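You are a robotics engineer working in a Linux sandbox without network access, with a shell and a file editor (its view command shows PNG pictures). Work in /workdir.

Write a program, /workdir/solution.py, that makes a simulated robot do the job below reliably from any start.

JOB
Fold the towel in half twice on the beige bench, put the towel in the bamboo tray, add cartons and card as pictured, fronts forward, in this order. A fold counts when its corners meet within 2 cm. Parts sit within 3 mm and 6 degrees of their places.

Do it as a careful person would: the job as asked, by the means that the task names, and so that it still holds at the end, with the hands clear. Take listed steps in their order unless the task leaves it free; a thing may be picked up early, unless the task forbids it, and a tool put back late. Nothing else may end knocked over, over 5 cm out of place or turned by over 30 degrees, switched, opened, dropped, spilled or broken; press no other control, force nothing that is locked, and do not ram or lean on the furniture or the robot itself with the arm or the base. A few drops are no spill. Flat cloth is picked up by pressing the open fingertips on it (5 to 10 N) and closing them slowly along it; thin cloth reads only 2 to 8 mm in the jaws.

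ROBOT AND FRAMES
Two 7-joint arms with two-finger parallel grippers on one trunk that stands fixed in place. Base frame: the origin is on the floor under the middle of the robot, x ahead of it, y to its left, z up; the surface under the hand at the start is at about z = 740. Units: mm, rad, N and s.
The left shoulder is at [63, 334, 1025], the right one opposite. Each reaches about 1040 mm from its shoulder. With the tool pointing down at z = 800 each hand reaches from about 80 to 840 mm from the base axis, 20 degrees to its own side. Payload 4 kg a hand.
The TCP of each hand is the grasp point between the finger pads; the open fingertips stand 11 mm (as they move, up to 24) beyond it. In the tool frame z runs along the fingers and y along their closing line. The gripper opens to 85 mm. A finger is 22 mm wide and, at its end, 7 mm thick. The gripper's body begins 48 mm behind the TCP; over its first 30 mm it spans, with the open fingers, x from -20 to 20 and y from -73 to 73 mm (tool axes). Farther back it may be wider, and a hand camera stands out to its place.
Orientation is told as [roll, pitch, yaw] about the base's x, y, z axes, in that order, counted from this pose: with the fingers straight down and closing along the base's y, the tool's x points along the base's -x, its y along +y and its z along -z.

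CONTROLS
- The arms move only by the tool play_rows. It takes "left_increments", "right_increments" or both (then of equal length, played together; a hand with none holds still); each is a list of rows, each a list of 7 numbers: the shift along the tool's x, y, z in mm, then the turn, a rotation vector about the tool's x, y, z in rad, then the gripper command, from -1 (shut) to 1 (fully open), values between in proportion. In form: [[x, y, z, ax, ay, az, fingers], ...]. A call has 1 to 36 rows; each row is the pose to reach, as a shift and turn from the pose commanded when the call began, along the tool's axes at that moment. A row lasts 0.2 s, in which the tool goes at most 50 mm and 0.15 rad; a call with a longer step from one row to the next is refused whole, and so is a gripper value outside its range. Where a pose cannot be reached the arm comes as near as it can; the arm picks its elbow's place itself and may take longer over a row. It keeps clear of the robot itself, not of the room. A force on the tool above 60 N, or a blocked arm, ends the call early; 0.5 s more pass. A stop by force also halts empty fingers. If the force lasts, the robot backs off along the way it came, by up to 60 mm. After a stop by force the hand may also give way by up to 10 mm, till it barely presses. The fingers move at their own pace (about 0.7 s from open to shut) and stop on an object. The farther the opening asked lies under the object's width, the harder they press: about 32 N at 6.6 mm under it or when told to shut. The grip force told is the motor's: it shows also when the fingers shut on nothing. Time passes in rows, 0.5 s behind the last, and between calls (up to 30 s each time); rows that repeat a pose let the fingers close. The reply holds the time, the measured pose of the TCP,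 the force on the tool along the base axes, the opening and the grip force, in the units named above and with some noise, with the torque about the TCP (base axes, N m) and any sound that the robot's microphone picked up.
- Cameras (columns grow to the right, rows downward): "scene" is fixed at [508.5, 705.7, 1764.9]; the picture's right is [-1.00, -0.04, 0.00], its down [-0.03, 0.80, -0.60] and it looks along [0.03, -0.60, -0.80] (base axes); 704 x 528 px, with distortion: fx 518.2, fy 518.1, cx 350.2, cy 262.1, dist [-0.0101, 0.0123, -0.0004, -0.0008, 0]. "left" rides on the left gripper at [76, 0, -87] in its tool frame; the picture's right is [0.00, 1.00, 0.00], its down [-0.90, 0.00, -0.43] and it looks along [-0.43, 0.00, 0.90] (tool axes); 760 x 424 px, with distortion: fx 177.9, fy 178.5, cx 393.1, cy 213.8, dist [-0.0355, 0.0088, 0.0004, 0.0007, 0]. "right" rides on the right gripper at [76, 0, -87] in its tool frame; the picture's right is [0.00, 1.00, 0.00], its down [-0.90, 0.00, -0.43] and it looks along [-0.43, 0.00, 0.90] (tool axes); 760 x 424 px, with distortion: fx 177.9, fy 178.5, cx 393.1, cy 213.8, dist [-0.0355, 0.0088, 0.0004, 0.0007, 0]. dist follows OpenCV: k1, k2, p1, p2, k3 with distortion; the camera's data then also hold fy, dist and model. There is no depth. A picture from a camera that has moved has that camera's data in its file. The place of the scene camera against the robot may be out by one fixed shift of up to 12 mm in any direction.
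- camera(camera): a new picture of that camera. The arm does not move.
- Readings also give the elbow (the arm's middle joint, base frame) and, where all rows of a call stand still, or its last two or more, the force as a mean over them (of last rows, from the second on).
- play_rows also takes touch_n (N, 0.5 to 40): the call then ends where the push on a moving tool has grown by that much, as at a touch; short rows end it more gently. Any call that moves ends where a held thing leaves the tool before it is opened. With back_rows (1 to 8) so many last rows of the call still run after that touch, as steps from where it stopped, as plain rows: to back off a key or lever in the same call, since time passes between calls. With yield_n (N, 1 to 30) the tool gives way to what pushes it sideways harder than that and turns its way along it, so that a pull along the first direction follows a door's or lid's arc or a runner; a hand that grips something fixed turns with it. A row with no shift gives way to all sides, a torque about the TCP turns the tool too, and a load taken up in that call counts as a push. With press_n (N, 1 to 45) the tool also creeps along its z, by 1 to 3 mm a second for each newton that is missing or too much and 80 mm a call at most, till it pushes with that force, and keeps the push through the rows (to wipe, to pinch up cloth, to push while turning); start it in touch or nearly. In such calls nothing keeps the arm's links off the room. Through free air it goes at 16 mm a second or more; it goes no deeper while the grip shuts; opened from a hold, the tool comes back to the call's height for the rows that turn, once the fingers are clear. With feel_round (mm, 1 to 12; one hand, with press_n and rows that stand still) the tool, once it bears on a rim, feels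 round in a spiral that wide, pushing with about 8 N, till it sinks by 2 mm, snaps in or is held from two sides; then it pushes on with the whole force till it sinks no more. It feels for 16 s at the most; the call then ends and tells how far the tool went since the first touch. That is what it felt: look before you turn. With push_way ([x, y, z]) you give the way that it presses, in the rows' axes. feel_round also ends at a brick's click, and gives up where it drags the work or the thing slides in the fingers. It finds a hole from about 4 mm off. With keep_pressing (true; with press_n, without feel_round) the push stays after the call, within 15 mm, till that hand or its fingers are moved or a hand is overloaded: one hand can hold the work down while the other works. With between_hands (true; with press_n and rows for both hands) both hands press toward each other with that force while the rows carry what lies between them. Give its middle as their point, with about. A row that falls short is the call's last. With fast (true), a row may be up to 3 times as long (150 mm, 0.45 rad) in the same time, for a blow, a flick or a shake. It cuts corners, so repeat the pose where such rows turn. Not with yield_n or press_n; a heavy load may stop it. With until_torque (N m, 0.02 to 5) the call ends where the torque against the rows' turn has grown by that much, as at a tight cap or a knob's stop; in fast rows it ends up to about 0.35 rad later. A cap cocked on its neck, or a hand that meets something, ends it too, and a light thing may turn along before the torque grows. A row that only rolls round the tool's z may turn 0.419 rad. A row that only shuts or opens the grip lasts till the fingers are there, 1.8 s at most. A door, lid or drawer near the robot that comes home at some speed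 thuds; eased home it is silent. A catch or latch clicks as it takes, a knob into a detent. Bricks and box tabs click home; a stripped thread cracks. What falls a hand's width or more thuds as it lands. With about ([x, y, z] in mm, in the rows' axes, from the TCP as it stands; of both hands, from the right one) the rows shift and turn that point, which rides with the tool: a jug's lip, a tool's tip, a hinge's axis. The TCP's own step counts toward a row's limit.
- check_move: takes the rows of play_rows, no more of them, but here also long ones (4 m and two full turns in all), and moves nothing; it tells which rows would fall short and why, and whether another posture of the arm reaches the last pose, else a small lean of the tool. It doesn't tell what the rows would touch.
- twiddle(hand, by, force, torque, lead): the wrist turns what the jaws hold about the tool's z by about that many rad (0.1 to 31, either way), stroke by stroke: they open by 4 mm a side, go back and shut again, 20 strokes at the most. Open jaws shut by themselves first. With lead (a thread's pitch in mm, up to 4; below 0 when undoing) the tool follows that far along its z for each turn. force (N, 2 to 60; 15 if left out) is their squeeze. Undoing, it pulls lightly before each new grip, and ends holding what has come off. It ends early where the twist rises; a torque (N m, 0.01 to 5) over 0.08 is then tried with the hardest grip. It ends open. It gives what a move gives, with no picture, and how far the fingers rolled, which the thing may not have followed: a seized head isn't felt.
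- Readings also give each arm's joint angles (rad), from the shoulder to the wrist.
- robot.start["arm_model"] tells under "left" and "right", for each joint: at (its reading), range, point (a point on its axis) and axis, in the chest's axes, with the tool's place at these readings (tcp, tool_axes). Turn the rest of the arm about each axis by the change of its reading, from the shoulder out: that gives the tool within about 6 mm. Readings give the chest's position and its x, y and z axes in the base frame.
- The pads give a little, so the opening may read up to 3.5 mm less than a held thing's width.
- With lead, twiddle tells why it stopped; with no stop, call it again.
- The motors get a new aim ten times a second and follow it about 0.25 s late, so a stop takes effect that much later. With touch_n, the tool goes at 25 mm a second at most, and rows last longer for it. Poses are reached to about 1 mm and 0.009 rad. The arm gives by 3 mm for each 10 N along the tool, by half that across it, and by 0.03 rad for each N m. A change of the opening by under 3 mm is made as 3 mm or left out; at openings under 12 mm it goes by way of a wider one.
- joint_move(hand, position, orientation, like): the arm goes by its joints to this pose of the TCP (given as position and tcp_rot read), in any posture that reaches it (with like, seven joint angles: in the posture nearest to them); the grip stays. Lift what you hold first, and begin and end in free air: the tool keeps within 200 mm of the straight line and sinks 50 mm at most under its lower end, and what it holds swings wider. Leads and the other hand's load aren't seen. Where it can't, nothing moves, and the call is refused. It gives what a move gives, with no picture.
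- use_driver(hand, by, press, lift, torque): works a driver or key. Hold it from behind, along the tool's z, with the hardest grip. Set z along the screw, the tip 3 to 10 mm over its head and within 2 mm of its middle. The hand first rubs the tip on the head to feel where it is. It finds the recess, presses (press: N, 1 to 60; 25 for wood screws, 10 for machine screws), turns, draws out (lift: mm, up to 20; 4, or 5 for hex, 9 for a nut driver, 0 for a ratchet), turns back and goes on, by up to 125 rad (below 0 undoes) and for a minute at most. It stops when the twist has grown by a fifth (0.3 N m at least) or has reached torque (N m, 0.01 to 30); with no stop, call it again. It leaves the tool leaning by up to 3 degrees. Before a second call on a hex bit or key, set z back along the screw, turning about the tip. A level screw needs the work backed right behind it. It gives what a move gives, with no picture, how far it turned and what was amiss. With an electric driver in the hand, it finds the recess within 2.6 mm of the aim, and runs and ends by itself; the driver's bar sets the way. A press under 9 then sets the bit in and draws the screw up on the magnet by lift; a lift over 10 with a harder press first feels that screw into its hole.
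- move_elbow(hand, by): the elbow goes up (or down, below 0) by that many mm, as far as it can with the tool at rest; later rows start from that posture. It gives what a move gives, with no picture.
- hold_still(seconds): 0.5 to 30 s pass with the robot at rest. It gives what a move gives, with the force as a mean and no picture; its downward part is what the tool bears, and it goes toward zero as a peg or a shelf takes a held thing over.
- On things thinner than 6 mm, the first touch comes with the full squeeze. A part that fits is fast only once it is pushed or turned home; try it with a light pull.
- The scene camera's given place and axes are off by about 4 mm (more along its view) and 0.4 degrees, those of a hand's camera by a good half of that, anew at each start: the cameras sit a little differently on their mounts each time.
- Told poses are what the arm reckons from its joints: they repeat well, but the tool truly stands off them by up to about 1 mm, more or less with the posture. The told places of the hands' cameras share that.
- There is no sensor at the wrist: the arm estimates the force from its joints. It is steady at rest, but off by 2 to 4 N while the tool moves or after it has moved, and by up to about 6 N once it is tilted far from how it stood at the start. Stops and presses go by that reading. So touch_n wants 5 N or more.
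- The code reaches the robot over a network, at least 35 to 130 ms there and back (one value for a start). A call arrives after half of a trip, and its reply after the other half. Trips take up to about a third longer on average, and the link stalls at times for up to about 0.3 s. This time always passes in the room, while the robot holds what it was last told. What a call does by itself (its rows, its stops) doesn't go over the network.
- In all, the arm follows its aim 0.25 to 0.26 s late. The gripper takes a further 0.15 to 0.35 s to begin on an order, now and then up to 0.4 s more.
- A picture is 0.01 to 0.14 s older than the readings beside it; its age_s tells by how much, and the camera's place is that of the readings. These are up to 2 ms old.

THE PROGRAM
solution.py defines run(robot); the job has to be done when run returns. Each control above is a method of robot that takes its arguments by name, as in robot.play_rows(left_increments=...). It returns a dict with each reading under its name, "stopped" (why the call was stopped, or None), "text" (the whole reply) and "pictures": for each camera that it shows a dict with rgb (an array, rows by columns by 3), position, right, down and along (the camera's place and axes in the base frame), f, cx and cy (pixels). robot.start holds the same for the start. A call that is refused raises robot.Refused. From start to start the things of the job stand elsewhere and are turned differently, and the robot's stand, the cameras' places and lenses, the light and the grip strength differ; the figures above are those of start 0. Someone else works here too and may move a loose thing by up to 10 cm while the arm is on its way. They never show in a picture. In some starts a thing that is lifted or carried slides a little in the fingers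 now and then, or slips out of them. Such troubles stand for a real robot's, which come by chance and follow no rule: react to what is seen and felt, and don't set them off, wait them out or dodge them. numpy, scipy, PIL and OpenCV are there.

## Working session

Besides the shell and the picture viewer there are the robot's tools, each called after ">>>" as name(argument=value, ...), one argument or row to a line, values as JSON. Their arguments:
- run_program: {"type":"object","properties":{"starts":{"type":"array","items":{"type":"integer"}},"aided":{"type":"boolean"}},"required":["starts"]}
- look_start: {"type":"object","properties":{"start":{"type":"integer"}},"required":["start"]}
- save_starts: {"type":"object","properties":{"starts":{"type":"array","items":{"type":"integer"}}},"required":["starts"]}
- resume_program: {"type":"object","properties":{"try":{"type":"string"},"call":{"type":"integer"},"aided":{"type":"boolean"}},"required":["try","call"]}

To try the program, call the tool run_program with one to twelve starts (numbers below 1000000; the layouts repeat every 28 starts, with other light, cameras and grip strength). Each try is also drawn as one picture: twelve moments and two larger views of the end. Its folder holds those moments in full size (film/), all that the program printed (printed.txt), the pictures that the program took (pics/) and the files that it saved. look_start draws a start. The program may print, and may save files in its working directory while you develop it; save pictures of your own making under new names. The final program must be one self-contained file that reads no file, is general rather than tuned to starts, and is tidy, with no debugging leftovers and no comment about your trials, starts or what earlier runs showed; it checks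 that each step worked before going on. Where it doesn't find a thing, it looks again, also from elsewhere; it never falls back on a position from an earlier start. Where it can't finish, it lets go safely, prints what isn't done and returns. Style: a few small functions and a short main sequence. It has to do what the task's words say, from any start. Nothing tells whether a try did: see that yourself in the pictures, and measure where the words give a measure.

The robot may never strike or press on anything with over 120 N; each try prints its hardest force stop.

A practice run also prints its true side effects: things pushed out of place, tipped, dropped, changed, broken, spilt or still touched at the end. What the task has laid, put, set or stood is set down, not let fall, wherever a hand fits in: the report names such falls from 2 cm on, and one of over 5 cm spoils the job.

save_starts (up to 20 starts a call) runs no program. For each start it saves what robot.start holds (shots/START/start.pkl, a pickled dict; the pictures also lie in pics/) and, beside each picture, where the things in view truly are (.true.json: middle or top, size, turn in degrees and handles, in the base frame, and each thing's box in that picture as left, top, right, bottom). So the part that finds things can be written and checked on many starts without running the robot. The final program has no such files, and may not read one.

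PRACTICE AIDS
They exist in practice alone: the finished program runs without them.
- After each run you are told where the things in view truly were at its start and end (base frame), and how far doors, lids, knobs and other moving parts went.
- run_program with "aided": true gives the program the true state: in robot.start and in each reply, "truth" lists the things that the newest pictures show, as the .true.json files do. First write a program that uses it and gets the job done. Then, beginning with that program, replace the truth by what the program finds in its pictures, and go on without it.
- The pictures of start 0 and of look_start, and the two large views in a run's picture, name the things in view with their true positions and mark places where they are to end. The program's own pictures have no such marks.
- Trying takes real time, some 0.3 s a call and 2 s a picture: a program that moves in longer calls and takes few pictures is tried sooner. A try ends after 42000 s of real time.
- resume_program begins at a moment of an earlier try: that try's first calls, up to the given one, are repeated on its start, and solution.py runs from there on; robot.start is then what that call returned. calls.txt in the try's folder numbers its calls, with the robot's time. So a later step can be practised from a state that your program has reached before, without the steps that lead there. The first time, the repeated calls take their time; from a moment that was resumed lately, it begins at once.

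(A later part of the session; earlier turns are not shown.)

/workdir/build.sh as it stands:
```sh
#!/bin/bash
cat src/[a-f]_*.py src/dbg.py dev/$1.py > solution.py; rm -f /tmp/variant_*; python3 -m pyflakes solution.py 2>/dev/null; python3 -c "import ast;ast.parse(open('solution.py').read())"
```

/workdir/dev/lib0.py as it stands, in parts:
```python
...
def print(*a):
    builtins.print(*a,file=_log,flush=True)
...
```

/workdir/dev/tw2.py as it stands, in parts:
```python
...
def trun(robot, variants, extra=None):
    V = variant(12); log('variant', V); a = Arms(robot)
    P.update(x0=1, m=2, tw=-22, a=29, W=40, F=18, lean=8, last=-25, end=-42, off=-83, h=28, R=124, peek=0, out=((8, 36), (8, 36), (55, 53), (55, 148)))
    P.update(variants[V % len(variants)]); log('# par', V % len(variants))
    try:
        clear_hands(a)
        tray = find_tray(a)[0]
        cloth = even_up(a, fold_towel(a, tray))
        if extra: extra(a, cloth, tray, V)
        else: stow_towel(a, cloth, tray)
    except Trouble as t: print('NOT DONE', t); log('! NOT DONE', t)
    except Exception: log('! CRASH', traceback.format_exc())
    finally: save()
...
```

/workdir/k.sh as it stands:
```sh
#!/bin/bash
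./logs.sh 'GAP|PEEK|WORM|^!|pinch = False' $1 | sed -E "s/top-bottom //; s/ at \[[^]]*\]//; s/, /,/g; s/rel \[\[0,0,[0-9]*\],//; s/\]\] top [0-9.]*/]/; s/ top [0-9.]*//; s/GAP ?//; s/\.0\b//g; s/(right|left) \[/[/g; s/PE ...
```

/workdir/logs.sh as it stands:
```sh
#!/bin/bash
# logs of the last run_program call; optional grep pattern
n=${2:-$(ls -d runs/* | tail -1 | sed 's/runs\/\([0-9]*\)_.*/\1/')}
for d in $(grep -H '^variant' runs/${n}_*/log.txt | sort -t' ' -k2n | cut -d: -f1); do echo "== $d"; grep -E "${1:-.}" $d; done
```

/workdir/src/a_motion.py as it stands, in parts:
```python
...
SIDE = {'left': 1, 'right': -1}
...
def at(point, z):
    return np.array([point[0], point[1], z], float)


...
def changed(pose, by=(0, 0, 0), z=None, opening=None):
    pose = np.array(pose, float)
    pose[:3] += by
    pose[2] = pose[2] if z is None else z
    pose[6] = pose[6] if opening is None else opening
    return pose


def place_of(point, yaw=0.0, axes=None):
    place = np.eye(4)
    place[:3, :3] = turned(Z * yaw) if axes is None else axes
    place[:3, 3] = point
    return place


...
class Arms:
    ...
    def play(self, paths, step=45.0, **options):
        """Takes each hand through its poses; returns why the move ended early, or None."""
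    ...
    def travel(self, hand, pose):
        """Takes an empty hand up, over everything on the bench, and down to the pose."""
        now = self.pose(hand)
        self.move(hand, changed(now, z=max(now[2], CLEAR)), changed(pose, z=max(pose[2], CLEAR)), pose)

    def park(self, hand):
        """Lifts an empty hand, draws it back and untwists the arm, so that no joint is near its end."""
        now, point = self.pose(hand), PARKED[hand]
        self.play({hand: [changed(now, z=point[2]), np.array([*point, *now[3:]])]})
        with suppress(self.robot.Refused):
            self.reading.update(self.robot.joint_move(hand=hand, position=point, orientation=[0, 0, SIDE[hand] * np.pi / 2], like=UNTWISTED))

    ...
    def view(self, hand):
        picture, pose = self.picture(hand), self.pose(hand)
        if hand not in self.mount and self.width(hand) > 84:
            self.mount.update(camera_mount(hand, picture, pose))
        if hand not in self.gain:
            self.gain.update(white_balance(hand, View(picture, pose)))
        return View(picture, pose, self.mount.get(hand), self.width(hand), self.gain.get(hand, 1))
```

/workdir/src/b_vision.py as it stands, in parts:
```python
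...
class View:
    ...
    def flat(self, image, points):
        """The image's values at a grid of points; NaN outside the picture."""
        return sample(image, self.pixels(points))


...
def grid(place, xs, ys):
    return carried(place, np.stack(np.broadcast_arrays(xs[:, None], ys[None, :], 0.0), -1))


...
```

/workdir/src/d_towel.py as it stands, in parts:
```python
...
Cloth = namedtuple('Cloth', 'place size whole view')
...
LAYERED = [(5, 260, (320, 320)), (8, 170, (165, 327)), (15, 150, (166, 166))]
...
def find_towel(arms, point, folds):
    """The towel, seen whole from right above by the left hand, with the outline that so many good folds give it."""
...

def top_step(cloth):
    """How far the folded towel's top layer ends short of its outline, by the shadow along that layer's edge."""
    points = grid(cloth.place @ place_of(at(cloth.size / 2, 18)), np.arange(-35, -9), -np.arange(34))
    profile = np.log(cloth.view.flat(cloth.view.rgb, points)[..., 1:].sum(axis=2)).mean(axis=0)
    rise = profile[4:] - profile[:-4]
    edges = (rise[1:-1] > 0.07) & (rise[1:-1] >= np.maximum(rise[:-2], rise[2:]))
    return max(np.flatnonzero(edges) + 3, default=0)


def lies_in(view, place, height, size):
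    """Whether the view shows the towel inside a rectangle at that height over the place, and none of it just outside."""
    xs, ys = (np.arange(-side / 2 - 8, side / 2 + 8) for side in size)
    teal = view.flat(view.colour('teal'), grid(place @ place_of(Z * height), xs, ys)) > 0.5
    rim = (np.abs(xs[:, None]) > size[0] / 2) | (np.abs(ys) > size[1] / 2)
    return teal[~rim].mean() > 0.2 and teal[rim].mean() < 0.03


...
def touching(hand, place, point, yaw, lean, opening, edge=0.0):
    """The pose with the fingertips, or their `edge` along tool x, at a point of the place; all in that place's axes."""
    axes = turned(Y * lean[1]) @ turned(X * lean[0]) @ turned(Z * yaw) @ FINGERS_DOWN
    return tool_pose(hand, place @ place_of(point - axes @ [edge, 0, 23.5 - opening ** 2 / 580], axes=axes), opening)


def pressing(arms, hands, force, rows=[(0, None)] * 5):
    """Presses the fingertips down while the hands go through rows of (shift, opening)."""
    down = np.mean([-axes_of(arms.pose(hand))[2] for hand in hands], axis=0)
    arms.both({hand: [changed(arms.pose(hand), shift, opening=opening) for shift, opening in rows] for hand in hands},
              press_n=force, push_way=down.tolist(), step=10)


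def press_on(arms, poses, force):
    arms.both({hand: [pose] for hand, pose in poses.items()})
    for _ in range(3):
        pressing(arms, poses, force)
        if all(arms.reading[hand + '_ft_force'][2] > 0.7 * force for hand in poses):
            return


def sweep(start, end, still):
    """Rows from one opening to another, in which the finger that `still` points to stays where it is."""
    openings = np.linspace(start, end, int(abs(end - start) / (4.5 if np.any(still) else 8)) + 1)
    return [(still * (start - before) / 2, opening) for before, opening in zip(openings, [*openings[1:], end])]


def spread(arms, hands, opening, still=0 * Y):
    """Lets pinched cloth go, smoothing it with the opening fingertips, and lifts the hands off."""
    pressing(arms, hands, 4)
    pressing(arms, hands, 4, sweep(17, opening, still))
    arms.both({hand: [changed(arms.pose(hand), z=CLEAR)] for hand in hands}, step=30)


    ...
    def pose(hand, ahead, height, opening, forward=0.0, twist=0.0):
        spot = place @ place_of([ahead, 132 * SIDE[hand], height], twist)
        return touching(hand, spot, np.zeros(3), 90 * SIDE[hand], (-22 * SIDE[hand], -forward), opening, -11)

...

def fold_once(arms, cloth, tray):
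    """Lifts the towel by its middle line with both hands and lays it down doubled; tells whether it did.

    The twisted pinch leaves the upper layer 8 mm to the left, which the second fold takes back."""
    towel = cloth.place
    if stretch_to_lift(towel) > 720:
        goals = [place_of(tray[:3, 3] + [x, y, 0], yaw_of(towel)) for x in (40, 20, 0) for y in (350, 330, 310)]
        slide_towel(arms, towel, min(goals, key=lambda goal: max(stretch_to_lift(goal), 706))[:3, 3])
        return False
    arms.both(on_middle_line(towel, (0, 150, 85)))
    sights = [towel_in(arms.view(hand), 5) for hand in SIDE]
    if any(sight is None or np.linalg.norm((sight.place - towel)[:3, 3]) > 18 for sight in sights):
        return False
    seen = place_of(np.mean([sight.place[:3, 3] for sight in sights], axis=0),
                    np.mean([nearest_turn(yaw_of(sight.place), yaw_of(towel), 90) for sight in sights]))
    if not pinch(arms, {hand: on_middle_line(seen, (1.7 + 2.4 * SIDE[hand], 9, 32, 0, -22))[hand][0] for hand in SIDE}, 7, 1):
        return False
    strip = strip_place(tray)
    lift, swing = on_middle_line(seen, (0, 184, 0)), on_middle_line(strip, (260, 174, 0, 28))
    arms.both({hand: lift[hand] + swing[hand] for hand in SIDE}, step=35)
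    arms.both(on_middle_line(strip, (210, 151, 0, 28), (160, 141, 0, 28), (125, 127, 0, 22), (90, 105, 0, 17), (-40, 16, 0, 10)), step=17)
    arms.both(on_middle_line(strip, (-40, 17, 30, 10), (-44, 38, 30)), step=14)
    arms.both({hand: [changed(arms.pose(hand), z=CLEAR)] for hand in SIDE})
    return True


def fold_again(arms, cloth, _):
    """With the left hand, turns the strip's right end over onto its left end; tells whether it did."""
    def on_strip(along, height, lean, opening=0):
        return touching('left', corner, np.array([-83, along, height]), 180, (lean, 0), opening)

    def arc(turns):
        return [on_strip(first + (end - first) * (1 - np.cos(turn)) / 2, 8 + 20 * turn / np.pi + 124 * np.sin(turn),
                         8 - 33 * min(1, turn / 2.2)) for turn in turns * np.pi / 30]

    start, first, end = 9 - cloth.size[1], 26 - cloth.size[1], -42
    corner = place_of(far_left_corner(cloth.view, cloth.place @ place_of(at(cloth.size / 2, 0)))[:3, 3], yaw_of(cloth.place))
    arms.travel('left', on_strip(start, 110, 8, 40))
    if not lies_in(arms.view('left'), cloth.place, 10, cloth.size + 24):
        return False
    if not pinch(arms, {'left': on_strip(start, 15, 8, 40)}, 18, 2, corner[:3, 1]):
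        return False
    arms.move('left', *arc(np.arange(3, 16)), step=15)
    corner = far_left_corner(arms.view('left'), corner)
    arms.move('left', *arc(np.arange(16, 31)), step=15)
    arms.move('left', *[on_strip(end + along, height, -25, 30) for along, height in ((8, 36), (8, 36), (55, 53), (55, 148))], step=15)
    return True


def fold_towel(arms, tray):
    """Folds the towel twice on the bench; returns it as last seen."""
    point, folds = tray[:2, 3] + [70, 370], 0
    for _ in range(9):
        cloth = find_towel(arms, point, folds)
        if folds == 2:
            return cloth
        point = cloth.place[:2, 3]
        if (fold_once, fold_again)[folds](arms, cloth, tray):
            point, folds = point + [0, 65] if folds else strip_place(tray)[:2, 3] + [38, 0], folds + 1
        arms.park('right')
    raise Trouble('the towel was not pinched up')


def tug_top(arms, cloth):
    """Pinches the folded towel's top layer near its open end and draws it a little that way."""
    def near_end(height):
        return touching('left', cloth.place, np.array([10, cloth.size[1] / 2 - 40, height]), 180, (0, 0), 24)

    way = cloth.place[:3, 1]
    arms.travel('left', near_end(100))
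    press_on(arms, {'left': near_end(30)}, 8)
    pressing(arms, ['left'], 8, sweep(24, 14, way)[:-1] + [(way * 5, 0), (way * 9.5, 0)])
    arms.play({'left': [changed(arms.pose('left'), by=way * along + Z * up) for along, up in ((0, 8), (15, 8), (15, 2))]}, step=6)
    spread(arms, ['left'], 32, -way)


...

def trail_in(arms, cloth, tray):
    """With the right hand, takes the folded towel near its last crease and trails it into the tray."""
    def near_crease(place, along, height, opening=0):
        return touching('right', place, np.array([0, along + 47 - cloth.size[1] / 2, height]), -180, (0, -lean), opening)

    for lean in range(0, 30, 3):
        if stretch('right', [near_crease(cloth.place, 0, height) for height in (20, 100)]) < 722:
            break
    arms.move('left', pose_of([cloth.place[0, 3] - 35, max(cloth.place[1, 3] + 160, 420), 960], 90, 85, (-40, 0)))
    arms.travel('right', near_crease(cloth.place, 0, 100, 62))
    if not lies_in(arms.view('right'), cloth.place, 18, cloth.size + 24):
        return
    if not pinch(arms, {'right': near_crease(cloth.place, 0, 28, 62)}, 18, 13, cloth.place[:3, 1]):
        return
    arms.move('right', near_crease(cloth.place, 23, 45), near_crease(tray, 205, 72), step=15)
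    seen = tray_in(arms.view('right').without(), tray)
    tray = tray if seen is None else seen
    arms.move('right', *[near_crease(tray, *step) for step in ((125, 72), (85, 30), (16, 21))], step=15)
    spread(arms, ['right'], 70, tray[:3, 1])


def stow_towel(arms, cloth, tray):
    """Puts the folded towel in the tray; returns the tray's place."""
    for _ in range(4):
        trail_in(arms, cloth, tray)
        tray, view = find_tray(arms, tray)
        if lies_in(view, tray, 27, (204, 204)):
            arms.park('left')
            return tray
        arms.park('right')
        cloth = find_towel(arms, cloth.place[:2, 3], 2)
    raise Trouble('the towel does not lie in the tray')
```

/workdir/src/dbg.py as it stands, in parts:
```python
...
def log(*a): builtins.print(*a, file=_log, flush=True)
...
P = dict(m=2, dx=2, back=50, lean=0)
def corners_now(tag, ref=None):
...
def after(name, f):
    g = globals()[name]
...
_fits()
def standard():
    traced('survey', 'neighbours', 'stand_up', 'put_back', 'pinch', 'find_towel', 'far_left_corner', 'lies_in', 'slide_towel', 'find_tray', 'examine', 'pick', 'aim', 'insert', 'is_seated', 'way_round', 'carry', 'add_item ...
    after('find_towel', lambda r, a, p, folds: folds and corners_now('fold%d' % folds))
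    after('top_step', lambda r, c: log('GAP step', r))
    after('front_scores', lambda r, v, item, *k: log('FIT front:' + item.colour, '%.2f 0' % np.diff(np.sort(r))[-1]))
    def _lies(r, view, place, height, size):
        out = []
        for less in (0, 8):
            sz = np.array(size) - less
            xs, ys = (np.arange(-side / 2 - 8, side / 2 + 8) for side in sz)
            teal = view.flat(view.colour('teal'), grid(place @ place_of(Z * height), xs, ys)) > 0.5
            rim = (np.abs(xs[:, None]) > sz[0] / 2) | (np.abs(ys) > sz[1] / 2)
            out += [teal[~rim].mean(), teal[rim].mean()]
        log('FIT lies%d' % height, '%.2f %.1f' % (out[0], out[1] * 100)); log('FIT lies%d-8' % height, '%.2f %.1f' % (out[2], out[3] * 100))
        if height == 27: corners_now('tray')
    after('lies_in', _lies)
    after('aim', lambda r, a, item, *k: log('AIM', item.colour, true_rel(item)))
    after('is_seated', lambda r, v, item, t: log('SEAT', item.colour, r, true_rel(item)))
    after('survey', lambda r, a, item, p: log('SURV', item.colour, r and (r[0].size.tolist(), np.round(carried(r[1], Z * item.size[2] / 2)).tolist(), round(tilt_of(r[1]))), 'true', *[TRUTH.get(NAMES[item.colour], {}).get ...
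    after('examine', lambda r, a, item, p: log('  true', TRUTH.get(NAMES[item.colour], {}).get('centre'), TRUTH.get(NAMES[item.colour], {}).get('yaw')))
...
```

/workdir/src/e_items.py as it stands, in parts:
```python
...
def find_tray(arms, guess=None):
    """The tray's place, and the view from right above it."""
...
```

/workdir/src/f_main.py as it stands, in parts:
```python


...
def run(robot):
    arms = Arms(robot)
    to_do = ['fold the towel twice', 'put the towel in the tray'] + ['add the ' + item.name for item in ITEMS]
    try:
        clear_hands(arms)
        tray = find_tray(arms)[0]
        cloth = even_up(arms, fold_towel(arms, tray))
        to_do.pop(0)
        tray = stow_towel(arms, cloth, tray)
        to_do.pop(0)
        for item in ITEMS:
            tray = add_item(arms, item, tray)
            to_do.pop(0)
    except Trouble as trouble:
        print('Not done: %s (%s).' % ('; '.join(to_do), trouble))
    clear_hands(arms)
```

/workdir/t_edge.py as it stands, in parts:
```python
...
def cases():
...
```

```bash
cd /workdir; cat > t_edge6.py <<'E'
import t_edge,t_edge3,numpy as np
for name,C in (('tray',t_edge3.cases()),('bench',t_edge.cases())):
    print(name)
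    for c in C:
        G=max(np.linalg.norm(p[:2]-q[:2]) for p in c[2] for q in c[2])
        if G>18.5: print(c[0],c[1],int(G),(c[2][:,:2]-c[2][0,:2]).round().astype(int).tolist()[1:])
    print(np.unique([c[0] for c in C],return_counts=True))
E
python3 t_edge6.py
```

```text
tray
31 48 25 [[9, -18], [-3, 5], [6, 3]]
33 565 19 [[6, -15], [1, 4], [8, 2]]
41 581 19 [[6, -14], [-3, 3], [2, 2]]
41 588 19 [[4, -13], [-3, 5], [7, 1]]
43 601 25 [[-2, 24], [3, 25], [9, 10]]
44 602 21 [[4, -21], [-1, -7], [8, -2]]
44 603 21 [[0, -17], [0, -5], [4, 4]]
44 604 30 [[-2, -29], [2, -20], [4, 1]]
44 605 18 [[-13, -4], [-2, -3], [2, 7]]
44 606 27 [[-4, -16], [8, -8], [13, 5]]
44 607 29 [[-7, -22], [-9, -11], [-1, 7]]
44 611 19 [[-4, -6], [-3, 8], [8, 9]]
44 612 22 [[6, -19], [11, -6], [15, 2]]
45 619 19 [[6, -12], [-2, 6], [5, 5]]
46 621 22 [[9, -14], [-5, 3], [5, 0]]
48 650 23 [[5, -23], [6, -11], [8, -12]]
(array([31, 33, 40, 41, 43, 44, 45, 46, 47, 48]), array([12, 12,  8, 12, 11, 12,  8, 11, 12, 12]))
bench
28 7 24 [[2, -10], [-8, 11], [7, 7]]
31 47 18 [[-2, 9], [-8, 17], [4, 6]]
31 48 30 [[5, -15], [-10, 11], [5, 8]]
31 51 19 [[1, -11], [-1, 8], [7, 8]]
32 64 18 [[12, -11], [9, 4], [7, 7]]
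32 66 24 [[3, -16], [-3, 8], [5, 7]]
33 563 19 [[4, -5], [-4, 13], [6, 10]]
33 565 20 [[5, -7], [-5, 11], [7, 8]]
41 581 21 [[6, -11], [-5, 8], [4, 6]]
41 582 19 [[4, -6], [-5, 11], [7, 8]]
41 583 19 [[1, -7], [-4, 12], [6, 6]]
41 588 21 [[3, -9], [-6, 10], [8, 4]]
42 583 20 [[2, -8], [-5, 11], [5, 7]]
42 6 27 [[0, 9], [-8, 26], [5, 6]]
42 6 25 [[2, 14], [-6, 25], [5, 6]]
42 66 23 [[5, 8], [-2, 23], [7, 7]]
42 7 23 [[2, 13], [-7, 22], [6, 7]]
42 7 22 [[3, 19], [-5, 22], [6, 8]]
42 7 22 [[5, 19], [-4, 22], [6, 7]]
43 591 18 [[-4, 14], [-3, 18], [5, 11]]
43 591 18 [[-3, 17], [-3, 19], [5, 11]]
43 598 21 [[16, -12], [10, 4], [6, 8]]
43 599 21 [[-7, 14], [-9, 20], [3, 9]]
43 599 21 [[-7, 15], [-7, 20], [4, 10]]
43 599 21 [[-8, 18], [-6, 21], [3, 10]]
43 601 23 [[-6, 21], [-6, 23], [6, 11]]
43 601 29 [[-6, 26], [-8, 28], [5, 12]]
44 604 24 [[-5, -10], [-3, -1], [6, 12]]
44 605 18 [[-6, -4], [0, 1], [5, 11]]
44 606 27 [[-3, -12], [0, 0], [8, 13]]
44 607 25 [[-8, -11], [-9, -2], [5, 12]]
44 609 20 [[-11, -2], [-5, 2], [5, 11]]
44 612 22 [[4, -12], [7, 3], [14, 8]]
44 613 19 [[-5, -3], [-12, 14], [7, 9]]
(array([28, 29, 31, 32, 33, 40, 41, 42, 43, 44]), array([12, 10, 12,  9, 12,  8, 12, 36, 34, 12]))
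```

```bash
cd /workdir; for f in a_motion b_vision c_things d_towel e_items f_main dbg; do cp src/$f.py dev/${f}_v8.py; done
python3 - <<'E'
import re
p='src/d_towel.py'; s=open(p).read()
a=s.index('def top_step'); b=s.index('def lies_in')
s=s[:a]+'''def top_step(cloth):
    """How far the folded towel's top layer ends short of its outline, by the shadow along that layer's edge."""
    points = grid(cloth.place @ place_of(at(cloth.size / 2, 18)), np.arange(-33, -11), np.arange(10, -46, -1))
    red, green, blue = cv2.split(cloth.view.flat(cloth.view.rgb, points))
    teal = (green - red).mean(axis=0)
    profile = np.log(green + blue).mean(axis=0)[max(np.argmax(teal > teal[-1] / 2) - 2, 0):][:34]
    rise = profile[4:] - profile[:-4]
    edges = (rise[1:-1] > 0.07) & (rise[1:-1] >= np.maximum(rise[:-2], rise[2:]))
    return max(np.flatnonzero(edges) + 3, default=0)


'''+s[b:]
a=s.index('def tug_top'); b=s.index('def trail_in')
s=s[:a]+'''def tug_top(arms, hand, cloth):
    """Pinches the folded towel's top layer near its open end and draws it a little that way."""
    def near_end(height):
        return touching(hand, cloth.place, np.array([10, cloth.size[1] / 2 - 40, height]), 180 * SIDE[hand], (0, 0), 24)

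    way = cloth.place[:3, 1]
    arms.travel(hand, near_end(100))
    press_on(arms, {hand: near_end(30)}, 8)
    pressing(arms, [hand], 8, sweep(24, 14, way)[:-1] + [(way * 5, 0), (way * 9.5, 0)])
    arms.play({hand: [changed(arms.pose(hand), by=way * along + Z * up) for along, up in ((0, 8), (15, 8), (15, 2))]}, step=6)
    spread(arms, [hand], 32, -way)


def even_up(arms, hand, cloth, find_again):
    """Makes the top layer's corner meet the others, where it lies short; returns the towel as last seen."""
    for _ in range(3):
        if top_step(cloth) > 14:
            tug_top(arms, hand, cloth)
            cloth = find_again(cloth)
    return cloth


'''+s[b:]
s=s.replace('''        if folds == 2:
            return cloth
''','''        if folds == 2:
            return even_up(arms, 'left', cloth, lambda last: find_towel(arms, last.place[:2, 3] + [0, 20], 2))
''')
s=s.replace('''            arms.park('left')
            return tray
''','''            arms.park('left')
            even_up(arms, 'right', stowed(tray, view), lambda _: stowed(*find_tray(arms, tray)))
            return tray
''')
s=s.replace('''def stow_towel''','''def stowed(tray, view):
    return Cloth(tray @ place_of([-8, 2, 6]), np.array(LAYERED[2][2]), True, view)


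def stow_towel''')
open(p,'w').write(s)
p='src/f_main.py'; s=open(p).read()
s=s.replace("even_up(arms, fold_towel(arms, tray))","fold_towel(arms, tray)")
open(p,'w').write(s)
p='src/dbg.py'; s=open(p).read()
s=s.replace("after('top_step', lambda r, c: log('GAP step', r))","after('top_step', lambda r, c: log('GAP step', r))\n    after('stowed', lambda r, *a: corners_now('st'))")
open(p,'w').write(s)
p='dev/tw2.py'; s=open(p).read()
a=s.index('def fold_once'); b=s.index('def fold_again')
s=s[:a]+s[b:]
s=s.replace("even_up(a, fold_towel(a, tray))","fold_towel(a, tray)")
s=s.replace("standard()\n","""_even = even_up
def even_up(arms, hand, cloth, f):
    if hand == 'left' and P.get('nobench'): return cloth
    return _even(arms, hand, cloth, f)
standard()
""")
open(p,'w').write(s)
open('dev/k5.py','w').write("def run(robot): trun(robot, [dict(end=-47), dict(end=-47, nobench=1)])\n")
E
cat dev/tw2.py dev/k5.py > dev/cur.py; ./build.sh cur
```

```text
(no output)
```

>>> run_program(
  starts=[660,661,662,663,664,665,666,667,668,669,670,671],
  aided=true,
)

```text
start 660: the program ran to its end; ended at 134 s after 58 calls; force stops 0; side effects: none; picture: runs/049_start660/film.png
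truly, at the start (base frame, mm): towel middle [487.0, 307.0, 743.0], its own corners [[293.0, 415.0, 745.0], [377.0, 113.0, 743.0], [683.0, 201.0, 743.0], [597.0, 501.0, 743.0]], 100% lying open; beige bench top [665.0, 120.0, 740.0], turned -90.0 degrees; bamboo tray top [423.0, -102.0, 745.0], turned -90.0 degrees; price card middle [314.0, -299.0, 776.0], turned 179.0 degrees; small cream carton middle [660.0, -176.0, 785.0], turned -142.0 degrees; large wash carton middle [526.0, -267.0, 807.0], turned 1.0 degrees; bamboo tray middle [444.0, -102.0, 755.0], turned -90.0 degrees; new bud box middle [580.0, -685.0, 778.0], turned -86.0 degrees; price card rest middle [314.0, -299.0, 751.0], turned 179.0 degrees; header card middle [665.0, -539.0, 841.0], turned 0.0 degrees; leaflet middle [879.0, 36.0, 873.0], turned -77.0 degrees
truly, at the end (base frame, mm): towel middle [422.0, -96.0, 758.0], its own corners [[492.0, -23.0, 748.0], [492.0, -21.0, 769.0], [491.0, -13.0, 759.0], [498.0, -17.0, 753.0]], 25% lying open; beige bench top [665.0, 120.0, 740.0], turned -90.0 degrees; bamboo tray top [423.0, -102.0, 745.0], turned -90.0 degrees; price card middle [314.0, -299.0, 776.0], turned 179.0 degrees; small cream carton middle [660.0, -176.0, 785.0], turned -142.0 degrees; large wash carton middle [526.0, -267.0, 807.0], turned 1.0 degrees; bamboo tray middle [444.0, -102.0, 755.0], turned -90.0 degrees; price card rest middle [314.0, -299.0, 751.0], turned 179.0 degrees

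start 661: the program ran to its end; ended at 119 s after 60 calls; force stops 0; side effects: none; picture: runs/049_start661/film.png
truly, at the start (base frame, mm): towel middle [606.0, 210.0, 743.0], its own corners [[485.0, 396.0, 745.0], [419.0, 89.0, 743.0], [730.0, 25.0, 743.0], [794.0, 331.0, 743.0]], 100% lying open; beige bench top [765.0, 70.0, 740.0], turned -90.0 degrees; bamboo tray top [523.0, -152.0, 745.0], turned -90.0 degrees; price card middle [428.0, -338.0, 776.0], turned 175.0 degrees; small cream carton middle [555.0, -330.0, 785.0], turned 86.0 degrees; large wash carton middle [639.0, -322.0, 807.0], turned 101.0 degrees; price card rest middle [428.0, -338.0, 751.0], turned 175.0 degrees; bamboo tray middle [544.0, -152.0, 755.0], turned -90.0 degrees
truly, at the end (base frame, mm): towel middle [521.0, -152.0, 758.0], its own corners [[591.0, -77.0, 748.0], [594.0, -85.0, 766.0], [594.0, -72.0, 759.0], [598.0, -73.0, 753.0]], 25% lying open; beige bench top [765.0, 70.0, 740.0], turned -90.0 degrees; bamboo tray top [523.0, -152.0, 745.0], turned -90.0 degrees; price card middle [428.0, -338.0, 776.0], turned 175.0 degrees; small cream carton middle [555.0, -330.0, 785.0], turned 86.0 degrees; large wash carton middle [639.0, -322.0, 807.0], turned 101.0 degrees; bamboo tray middle [544.0, -152.0, 755.0], turned -90.0 degrees; price card rest middle [428.0, -338.0, 751.0], turned 175.0 degrees; leaflet middle [926.0, -24.0, 873.0], turned -75.0 degrees

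start 662: the program ran to its end; ended at 152 s after 72 calls; force stops 0; side effects: none; picture: runs/049_start662/film.png
truly, at the start (base frame, mm): towel middle [516.0, 166.0, 743.0], its own corners [[350.0, 314.0, 745.0], [367.0, 0.0, 743.0], [684.0, 20.0, 743.0], [665.0, 332.0, 743.0]], 100% lying open; beige bench top [715.0, 70.0, 740.0], turned -90.0 degrees; bamboo tray top [473.0, -152.0, 745.0], turned -90.0 degrees; price card middle [388.0, -304.0, 776.0], turned -175.0 degrees; small cream carton middle [583.0, -331.0, 785.0], turned 16.0 degrees; large wash carton middle [489.0, -341.0, 807.0], turned 11.0 degrees; price card rest middle [388.0, -304.0, 751.0], turned -175.0 degrees; bamboo tray middle [494.0, -152.0, 755.0], turned -90.0 degrees; header card middle [715.0, -589.0, 841.0], turned 0.0 degrees
truly, at the end (base frame, mm): towel middle [471.0, -129.0, 758.0], its own corners [[543.0, -50.0, 748.0], [544.0, -64.0, 766.0], [542.0, -50.0, 760.0], [549.0, -50.0, 753.0]], 25% lying open; beige bench top [715.0, 70.0, 740.0], turned -90.0 degrees; bamboo tray top [473.0, -148.0, 745.0], turned -91.0 degrees; price card middle [388.0, -304.0, 776.0], turned -175.0 degrees; small cream carton middle [583.0, -331.0, 785.0], turned 16.0 degrees; large wash carton middle [489.0, -341.0, 807.0], turned 11.0 degrees; bamboo tray middle [493.0, -148.0, 755.0], turned -91.0 degrees; price card rest middle [388.0, -304.0, 751.0], turned -175.0 degrees; leaflet middle [869.0, -140.0, 873.0], turned -104.0 degrees

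start 663: the program ran to its end; ended at 140 s after 62 calls; force stops 0; side effects: none; picture: runs/049_start663/film.png
truly, at the start (base frame, mm): towel middle [540.0, 141.0, 743.0], its own corners [[372.0, 287.0, 745.0], [393.0, -26.0, 743.0], [710.0, -3.0, 743.0], [687.0, 309.0, 743.0]], 100% lying open; beige bench top [715.0, -30.0, 740.0], turned -90.0 degrees; bamboo tray top [473.0, -252.0, 745.0], turned -90.0 degrees; price card middle [424.0, -411.0, 776.0], turned 173.0 degrees; small cream carton middle [551.0, -434.0, 785.0], turned -160.0 degrees; large wash carton middle [384.0, -480.0, 807.0], turned 98.0 degrees; price card rest middle [424.0, -411.0, 751.0], turned 173.0 degrees; bamboo tray middle [494.0, -252.0, 755.0], turned -90.0 degrees; header card middle [715.0, -689.0, 841.0], turned 0.0 degrees
truly, at the end (base frame, mm): towel middle [471.0, -250.0, 758.0], its own corners [[537.0, -168.0, 748.0], [542.0, -180.0, 766.0], [539.0, -167.0, 759.0], [542.0, -168.0, 753.0]], 25% lying open; beige bench top [715.0, -30.0, 740.0], turned -90.0 degrees; bamboo tray top [473.0, -252.0, 745.0], turned -90.0 degrees; price card middle [424.0, -411.0, 776.0], turned 173.0 degrees; small cream carton middle [551.0, -434.0, 785.0], turned -160.0 degrees; large wash carton middle [384.0, -480.0, 807.0], turned 98.0 degrees; bamboo tray middle [494.0, -252.0, 755.0], turned -90.0 degrees; price card rest middle [424.0, -411.0, 751.0], turned 173.0 degrees; leaflet middle [892.0, -164.0, 873.0], turned -90.0 degrees

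start 664: the program ran to its end; ended at 132 s after 59 calls; force stops 0; side effects: none; picture: runs/049_start664/film.png
truly, at the start (base frame, mm): towel middle [562.0, 146.0, 743.0], its own corners [[411.0, 309.0, 745.0], [398.0, -5.0, 743.0], [716.0, -15.0, 743.0], [726.0, 297.0, 743.0]], 100% lying open; beige bench top [765.0, 20.0, 740.0], turned -90.0 degrees; bamboo tray top [523.0, -202.0, 745.0], turned -90.0 degrees; price card middle [511.0, -384.0, 776.0], turned 176.0 degrees; small cream carton middle [737.0, -341.0, 785.0], turned -87.0 degrees; large wash carton middle [633.0, -369.0, 807.0], turned 56.0 degrees; bamboo tray middle [544.0, -202.0, 755.0], turned -90.0 degrees; new bud box middle [680.0, -785.0, 778.0], turned -86.0 degrees
truly, at the end (base frame, mm): towel middle [522.0, -201.0, 758.0], its own corners [[591.0, -126.0, 748.0], [597.0, -135.0, 767.0], [595.0, -121.0, 759.0], [600.0, -123.0, 752.0]], 25% lying open; beige bench top [765.0, 20.0, 740.0], turned -90.0 degrees; bamboo tray top [523.0, -202.0, 745.0], turned -90.0 degrees; price card middle [511.0, -384.0, 776.0], turned 176.0 degrees; small cream carton middle [737.0, -341.0, 785.0], turned -87.0 degrees; large wash carton middle [633.0, -369.0, 807.0], turned 56.0 degrees; bamboo tray middle [544.0, -202.0, 755.0], turned -90.0 degrees; price card rest middle [511.0, -384.0, 751.0], turned 176.0 degrees

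start 665: the program ran to its end; ended at 135 s after 58 calls; force stops 0; side effects: none; picture: runs/049_start665/film.png
truly, at the start (base frame, mm): towel middle [448.0, 75.0, 743.0], its own corners [[290.0, 231.0, 745.0], [291.0, -83.0, 743.0], [609.0, -80.0, 743.0], [606.0, 233.0, 743.0]], 100% lying open; beige bench top [665.0, -30.0, 740.0], turned -90.0 degrees; bamboo tray top [423.0, -252.0, 745.0], turned -90.0 degrees; price card middle [313.0, -409.0, 776.0], turned -176.0 degrees; small cream carton middle [763.0, -422.0, 785.0], turned 20.0 degrees; large wash carton middle [449.0, -455.0, 807.0], turned 78.0 degrees; header card middle [665.0, -689.0, 841.0], turned 0.0 degrees; bamboo tray middle [444.0, -252.0, 755.0], turned -90.0 degrees; price card rest middle [313.0, -409.0, 751.0], turned -176.0 degrees; card rest middle [665.0, -710.0, 755.0], turned 0.0 degrees
truly, at the end (base frame, mm): towel middle [425.0, -250.0, 758.0], its own corners [[504.0, -188.0, 748.0], [492.0, -173.0, 769.0], [501.0, -175.0, 759.0], [508.0, -178.0, 752.0]], 25% lying open; beige bench top [665.0, -30.0, 740.0], turned -90.0 degrees; bamboo tray top [423.0, -252.0, 745.0], turned -90.0 degrees; price card middle [313.0, -409.0, 776.0], turned -176.0 degrees; small cream carton middle [763.0, -422.0, 785.0], turned 20.0 degrees; large wash carton middle [449.0, -455.0, 807.0], turned 78.0 degrees; bamboo tray middle [444.0, -252.0, 755.0], turned -90.0 degrees; price card rest middle [313.0, -409.0, 751.0], turned -176.0 degrees

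start 666: the program ran to its end; ended at 146 s after 71 calls; force stops 0; side effects: none; picture: runs/049_start666/film.png
truly, at the start (base frame, mm): towel middle [567.0, 288.0, 743.0], its own corners [[367.0, 386.0, 745.0], [468.0, 89.0, 743.0], [768.0, 192.0, 743.0], [667.0, 488.0, 743.0]], 100% lying open; beige bench top [715.0, 120.0, 740.0], turned -90.0 degrees; bamboo tray top [473.0, -102.0, 745.0], turned -90.0 degrees; price card middle [448.0, -255.0, 776.0], turned 164.0 degrees; small cream carton middle [695.0, -156.0, 785.0], turned 4.0 degrees; large wash carton middle [575.0, -275.0, 807.0], turned 112.0 degrees; price card rest middle [448.0, -255.0, 751.0], turned 164.0 degrees; bamboo tray middle [494.0, -102.0, 755.0], turned -90.0 degrees; header card middle [715.0, -539.0, 841.0], turned 0.0 degrees; card rest middle [715.0, -560.0, 755.0], turned 0.0 degrees
truly, at the end (base frame, mm): towel middle [470.0, -101.0, 758.0], its own corners [[538.0, -23.0, 748.0], [530.0, -21.0, 769.0], [532.0, -15.0, 759.0], [539.0, -17.0, 754.0]], 25% lying open; beige bench top [715.0, 120.0, 740.0], turned -90.0 degrees; bamboo tray top [473.0, -102.0, 745.0], turned -90.0 degrees; price card middle [448.0, -255.0, 776.0], turned 164.0 degrees; small cream carton middle [695.0, -156.0, 785.0], turned 4.0 degrees; large wash carton middle [575.0, -275.0, 807.0], turned 112.0 degrees; bamboo tray middle [494.0, -102.0, 755.0], turned -90.0 degrees; price card rest middle [448.0, -255.0, 751.0], turned 164.0 degrees

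start 667: the program ran to its end; ended at 155 s after 69 calls; force stops 0; side effects: none; picture: runs/049_start667/film.png
truly, at the start (base frame, mm): towel middle [612.0, 263.0, 743.0], its own corners [[449.0, 414.0, 745.0], [460.0, 101.0, 743.0], [777.0, 113.0, 743.0], [765.0, 426.0, 743.0]], 100% lying open; beige bench top [765.0, 120.0, 740.0], turned -90.0 degrees; bamboo tray top [523.0, -102.0, 745.0], turned -90.0 degrees; price card middle [431.0, -292.0, 776.0], turned 169.0 degrees; small cream carton middle [548.0, -267.0, 785.0], turned -158.0 degrees; large wash carton middle [704.0, -269.0, 807.0], turned 51.0 degrees; price card rest middle [431.0, -292.0, 751.0], turned 169.0 degrees; bamboo tray middle [544.0, -102.0, 755.0], turned -90.0 degrees; header card middle [765.0, -539.0, 841.0], turned 0.0 degrees
truly, at the end (base frame, mm): towel middle [522.0, -101.0, 757.0], its own corners [[592.0, -24.0, 748.0], [597.0, -35.0, 766.0], [596.0, -21.0, 759.0], [597.0, -21.0, 753.0]], 26% lying open; beige bench top [765.0, 120.0, 740.0], turned -90.0 degrees; bamboo tray top [523.0, -102.0, 745.0], turned -90.0 degrees; price card middle [431.0, -292.0, 776.0], turned 169.0 degrees; small cream carton middle [548.0, -267.0, 785.0], turned -158.0 degrees; large wash carton middle [704.0, -269.0, 807.0], turned 51.0 degrees; bamboo tray middle [544.0, -102.0, 755.0], turned -90.0 degrees; price card rest middle [431.0, -292.0, 751.0], turned 169.0 degrees; leaflet middle [942.0, -97.0, 873.0], turned -87.0 degrees

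start 668: the program ran to its end; ended at 131 s after 59 calls; force stops 0; side effects: none; picture: runs/049_start668/film.png
truly, at the start (base frame, mm): towel middle [568.0, 138.0, 743.0], its own corners [[395.0, 278.0, 745.0], [427.0, -35.0, 743.0], [743.0, 0.0, 743.0], [709.0, 311.0, 743.0]], 100% lying open; beige bench top [765.0, 20.0, 740.0], turned -90.0 degrees; bamboo tray top [523.0, -202.0, 745.0], turned -90.0 degrees; price card middle [418.0, -363.0, 776.0], turned 161.0 degrees; small cream carton middle [650.0, -415.0, 785.0], turned 19.0 degrees; large wash carton middle [539.0, -364.0, 807.0], turned 37.0 degrees; price card rest middle [418.0, -363.0, 751.0], turned 161.0 degrees; bamboo tray middle [544.0, -202.0, 755.0], turned -90.0 degrees; header card middle [765.0, -639.0, 841.0], turned 0.0 degrees
truly, at the end (base frame, mm): towel middle [521.0, -202.0, 758.0], its own corners [[588.0, -123.0, 748.0], [594.0, -134.0, 767.0], [593.0, -121.0, 759.0], [598.0, -121.0, 752.0]], 25% lying open; beige bench top [765.0, 20.0, 740.0], turned -90.0 degrees; bamboo tray top [523.0, -202.0, 745.0], turned -90.0 degrees; price card middle [418.0, -363.0, 776.0], turned 161.0 degrees; small cream carton middle [650.0, -415.0, 785.0], turned 19.0 degrees; large wash carton middle [539.0, -364.0, 807.0], turned 37.0 degrees; bamboo tray middle [544.0, -202.0, 755.0], turned -90.0 degrees; price card rest middle [418.0, -363.0, 751.0], turned 161.0 degrees; leaflet middle [919.0, -121.0, 873.0], turned -77.0 degrees

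start 669: the program ran to its end; ended at 127 s after 62 calls; force stops 0; side effects: none; picture: runs/049_start669/film.png
truly, at the start (base frame, mm): towel middle [501.0, 245.0, 743.0], its own corners [[319.0, 372.0, 745.0], [373.0, 63.0, 743.0], [685.0, 120.0, 743.0], [630.0, 428.0, 743.0]], 100% lying open; beige bench top [715.0, 120.0, 740.0], turned -90.0 degrees; bamboo tray top [473.0, -102.0, 745.0], turned -90.0 degrees; price card middle [409.0, -290.0, 776.0], turned -179.0 degrees; small cream carton middle [705.0, -201.0, 785.0], turned -178.0 degrees; large wash carton middle [557.0, -271.0, 807.0], turned -87.0 degrees; price card rest middle [409.0, -290.0, 751.0], turned -179.0 degrees; bamboo tray middle [494.0, -102.0, 755.0], turned -90.0 degrees; header card middle [715.0, -539.0, 841.0], turned 0.0 degrees
truly, at the end (base frame, mm): towel middle [473.0, -99.0, 759.0], its own corners [[543.0, -22.0, 748.0], [549.0, -34.0, 767.0], [548.0, -21.0, 759.0], [550.0, -22.0, 753.0]], 25% lying open; beige bench top [715.0, 120.0, 740.0], turned -90.0 degrees; bamboo tray top [473.0, -102.0, 745.0], turned -90.0 degrees; price card middle [409.0, -290.0, 776.0], turned -179.0 degrees; small cream carton middle [705.0, -201.0, 785.0], turned -178.0 degrees; large wash carton middle [557.0, -271.0, 807.0], turned -87.0 degrees; bamboo tray middle [494.0, -102.0, 755.0], turned -90.0 degrees; price card rest middle [409.0, -290.0, 751.0], turned -179.0 degrees

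start 670: the program ran to its end; ended at 166 s after 74 calls; force stops 0; side effects: none; picture: runs/049_start670/film.png
truly, at the start (base frame, mm): towel middle [561.0, 129.0, 743.0], its own corners [[389.0, 270.0, 745.0], [419.0, -43.0, 743.0], [735.0, -10.0, 743.0], [703.0, 301.0, 743.0]], 100% lying open; beige bench top [765.0, -30.0, 740.0], turned -90.0 degrees; bamboo tray top [523.0, -252.0, 745.0], turned -90.0 degrees; price card middle [415.0, -432.0, 776.0], turned -175.0 degrees; small cream carton middle [741.0, -414.0, 785.0], turned -52.0 degrees; large wash carton middle [558.0, -434.0, 807.0], turned -28.0 degrees; price card rest middle [415.0, -432.0, 751.0], turned -175.0 degrees; header card middle [765.0, -689.0, 841.0], turned 0.0 degrees; bamboo tray middle [544.0, -252.0, 755.0], turned -90.0 degrees; lane divider middle [765.0, -730.0, 798.0], turned 0.0 degrees; card rest middle [765.0, -710.0, 755.0], turned 0.0 degrees
truly, at the end (base frame, mm): towel middle [523.0, -228.0, 758.0], its own corners [[589.0, -152.0, 748.0], [596.0, -156.0, 767.0], [592.0, -152.0, 759.0], [598.0, -152.0, 752.0]], 26% lying open; beige bench top [765.0, -30.0, 740.0], turned -90.0 degrees; bamboo tray top [523.0, -250.0, 745.0], turned -90.0 degrees; price card middle [415.0, -432.0, 776.0], turned -175.0 degrees; small cream carton middle [741.0, -414.0, 785.0], turned -52.0 degrees; large wash carton middle [558.0, -434.0, 807.0], turned -28.0 degrees; bamboo tray middle [543.0, -250.0, 755.0], turned -90.0 degrees; price card rest middle [415.0, -432.0, 751.0], turned -175.0 degrees

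start 671: the program ran to its end; ended at 185 s after 91 calls; force stops 0; side effects: none; picture: runs/049_start671/film.png
truly, at the start (base frame, mm): towel middle [457.0, 261.0, 743.0], its own corners [[269.0, 380.0, 745.0], [336.0, 74.0, 743.0], [646.0, 144.0, 743.0], [578.0, 449.0, 743.0]], 100% lying open; beige bench top [665.0, 120.0, 740.0], turned -90.0 degrees; bamboo tray top [423.0, -102.0, 745.0], turned -90.0 degrees; price card middle [392.0, -263.0, 776.0], turned -167.0 degrees; small cream carton middle [638.0, -285.0, 785.0], turned 172.0 degrees; large wash carton middle [556.0, -251.0, 807.0], turned -78.0 degrees; price card rest middle [392.0, -263.0, 751.0], turned -167.0 degrees; bamboo tray middle [444.0, -102.0, 755.0], turned -90.0 degrees; header card middle [665.0, -539.0, 841.0], turned 0.0 degrees; leaflet middle [846.0, 16.0, 873.0], turned -98.0 degrees
truly, at the end (base frame, mm): towel middle [421.0, -99.0, 758.0], its own corners [[495.0, -23.0, 748.0], [495.0, -33.0, 767.0], [494.0, -20.0, 760.0], [501.0, -22.0, 753.0]], 26% lying open; beige bench top [665.0, 120.0, 740.0], turned -90.0 degrees; bamboo tray top [423.0, -102.0, 745.0], turned -90.0 degrees; price card middle [392.0, -263.0, 776.0], turned -167.0 degrees; small cream carton middle [638.0, -285.0, 785.0], turned 172.0 degrees; large wash carton middle [556.0, -251.0, 807.0], turned -78.0 degrees; bamboo tray middle [444.0, -102.0, 755.0], turned -90.0 degrees; price card rest middle [392.0, -263.0, 751.0], turned -167.0 degrees
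```

```bash
cd /workdir; ./k.sh 049 | sed -E 's/(step [0-9]+ )\1+/\1/g'; grep -h "# par" runs/049*/log.txt | tr '\n' ' '
```

```text
671 1 [6,7,7] [6,5,5] fold2 21 [-3,-13,21],[-4,8,15],[6,6,8] step 23 fold2 18 [-2,-10,21],[-3,8,15],[6,6,8] step 19 fold2 14 [-3,-5,21],[-4,9,15],[6,6,8] step 15 fold2 13 [-1,-2,21],[-5,10,15],[5,7,8] tray 13 [0,-10,27],[-1,3,20],[6,1,13] st 13 [0,-10,27],[-1,3,20],[6,1,13] step 14 
662 1 [8,8,7] [5,8,5] fold2 20 [4,-10,21],[-4,8,14],[5,8,8] tray 17 [3,-17,26],[1,0,20],[6,0,13] st 17 [3,-17,26],[1,0,20],[6,0,13] step 17 st 15 [1,-14,26],[-1,0,20],[6,0,13] step 10 
666 1 [6,9,7] [3,8,5] fold2 15 [-3,8,26],[-6,14,15],[3,9,8] step 4 tray 10 [-8,2,29],[-6,8,19],[1,6,14] st 10 [-8,2,29],[-6,8,19],[1,6,14] step 4 
670 1 [8,6,7] [11,6,4] fold2 17 [9,-6,24],[2,9,15],[10,6,7] tray 16 [10,-11,27],[5,4,19],[10,2,12] st 16 [10,-11,27],[5,4,19],[10,2,12] step 15 st 9 [7,-4,27],[3,0,19],[9,0,12] step 0 
669 1 [4,8,7] [6,8,4] fold2 12 [6,-2,22],[1,9,14],[6,8,7] step 10 tray 13 [6,-12,27],[5,1,19],[7,0,13] st 13 [6,-12,27],[5,1,19],[7,0,13] step 13 
668 1 [9,8,7] [12,7,3] fold2 15 [5,-7,22],[1,6,14],[11,7,6] tray 14 [6,-11,27],[5,2,19],[10,2,12] st 14 [6,-11,27],[5,2,19],[10,2,12] step 14 
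661 1 [4,6,7] [5,7,5] fold2 13 [3,-6,21],[0,7,14],[6,7,8] step 12 tray 13 [3,-8,26],[3,5,19],[7,4,13] st 13 [3,-8,26],[3,5,19],[7,4,13] step 13 
665 1 [8,12,7] [1,11,5] fold2 14 [-4,8,26],[-8,12,14],[1,11,8] tray 19 [-12,15,29],[-3,13,19],[4,10,12] st 19 [-12,15,29],[-3,13,19],[4,10,12] step 0 
664 1 [6,7,7] [10,7,4] fold2 14 [6,-3,23],[0,10,15],[9,7,7] step 11 tray 14 [6,-9,27],[4,5,19],[9,3,12] st 14 [6,-9,27],[4,5,19],[9,3,12] step 14 
663 1 [4,8,7] [4,6,5] fold2 12 [3,-3,21],[-1,8,14],[5,6,8] tray 13 [5,-12,26],[2,1,19],[5,0,13] st 13 [5,-12,26],[2,1,19],[5,0,13] step 14 
667 1 [8,7,7] [5,8,5] fold2 19 [5,-11,21],[1,6,14],[5,8,8] step 17 fold2 16 [4,-7,21],[1,6,14],[4,9,8] step 13 tray 14 [5,-11,26],[4,3,19],[5,3,13] st 14 [5,-11,26],[4,3,19],[5,3,13] step 13 
660 1 [6,7,7] [6,8,5] fold2 15 [4,4,24],[-4,14,15],[6,8,8] tray 10 [0,2,29],[-1,10,19],[6,6,13] st 10 [0,2,29],[-1,10,19],[6,6,13] step 8 
# par 1 # par 0 # par 1 # par 1 # par 0 # par 1 # par 0 # par 0 # par 1 # par 0 # par 1 # par 0 
```

```bash
cd /workdir; python3 - <<'E'
p='src/d_towel.py'; s=open(p).read()
s=s.replace('''def even_up(arms, hand, cloth, find_again):
    """Makes the top layer's corner meet the others, where it lies short; returns the towel as last seen."""
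    for _ in range(3):
        if top_step(cloth) > 14:
''','''def even_up(arms, hand, cloth, allowed, find_again):
    """Makes the top layer's corner meet the others, where it lies shorter than allowed; returns the towel as last seen."""
    for _ in range(3):
        if top_step(cloth) > allowed:
''')
s=s.replace("'left', cloth, lambda last","'left', cloth, 14, lambda last").replace("stowed(tray, view), lambda","stowed(tray, view), 17, lambda")
open(p,'w').write(s)
p='dev/tw2.py'; s=open(p).read()
s=s.replace("def even_up(arms, hand, cloth, f)","def even_up(arms, hand, cloth, *f)").replace("_even(arms, hand, cloth, f)","_even(arms, hand, cloth, *f)")
open(p,'w').write(s)
open('dev/k5.py','w').write("def run(robot): trun(robot, [dict(end=-55, nobench=1), dict(end=-59, nobench=1)])\n")
E
cat dev/tw2.py dev/k5.py > dev/cur.py; ./build.sh cur
```

```text
(no output)
```

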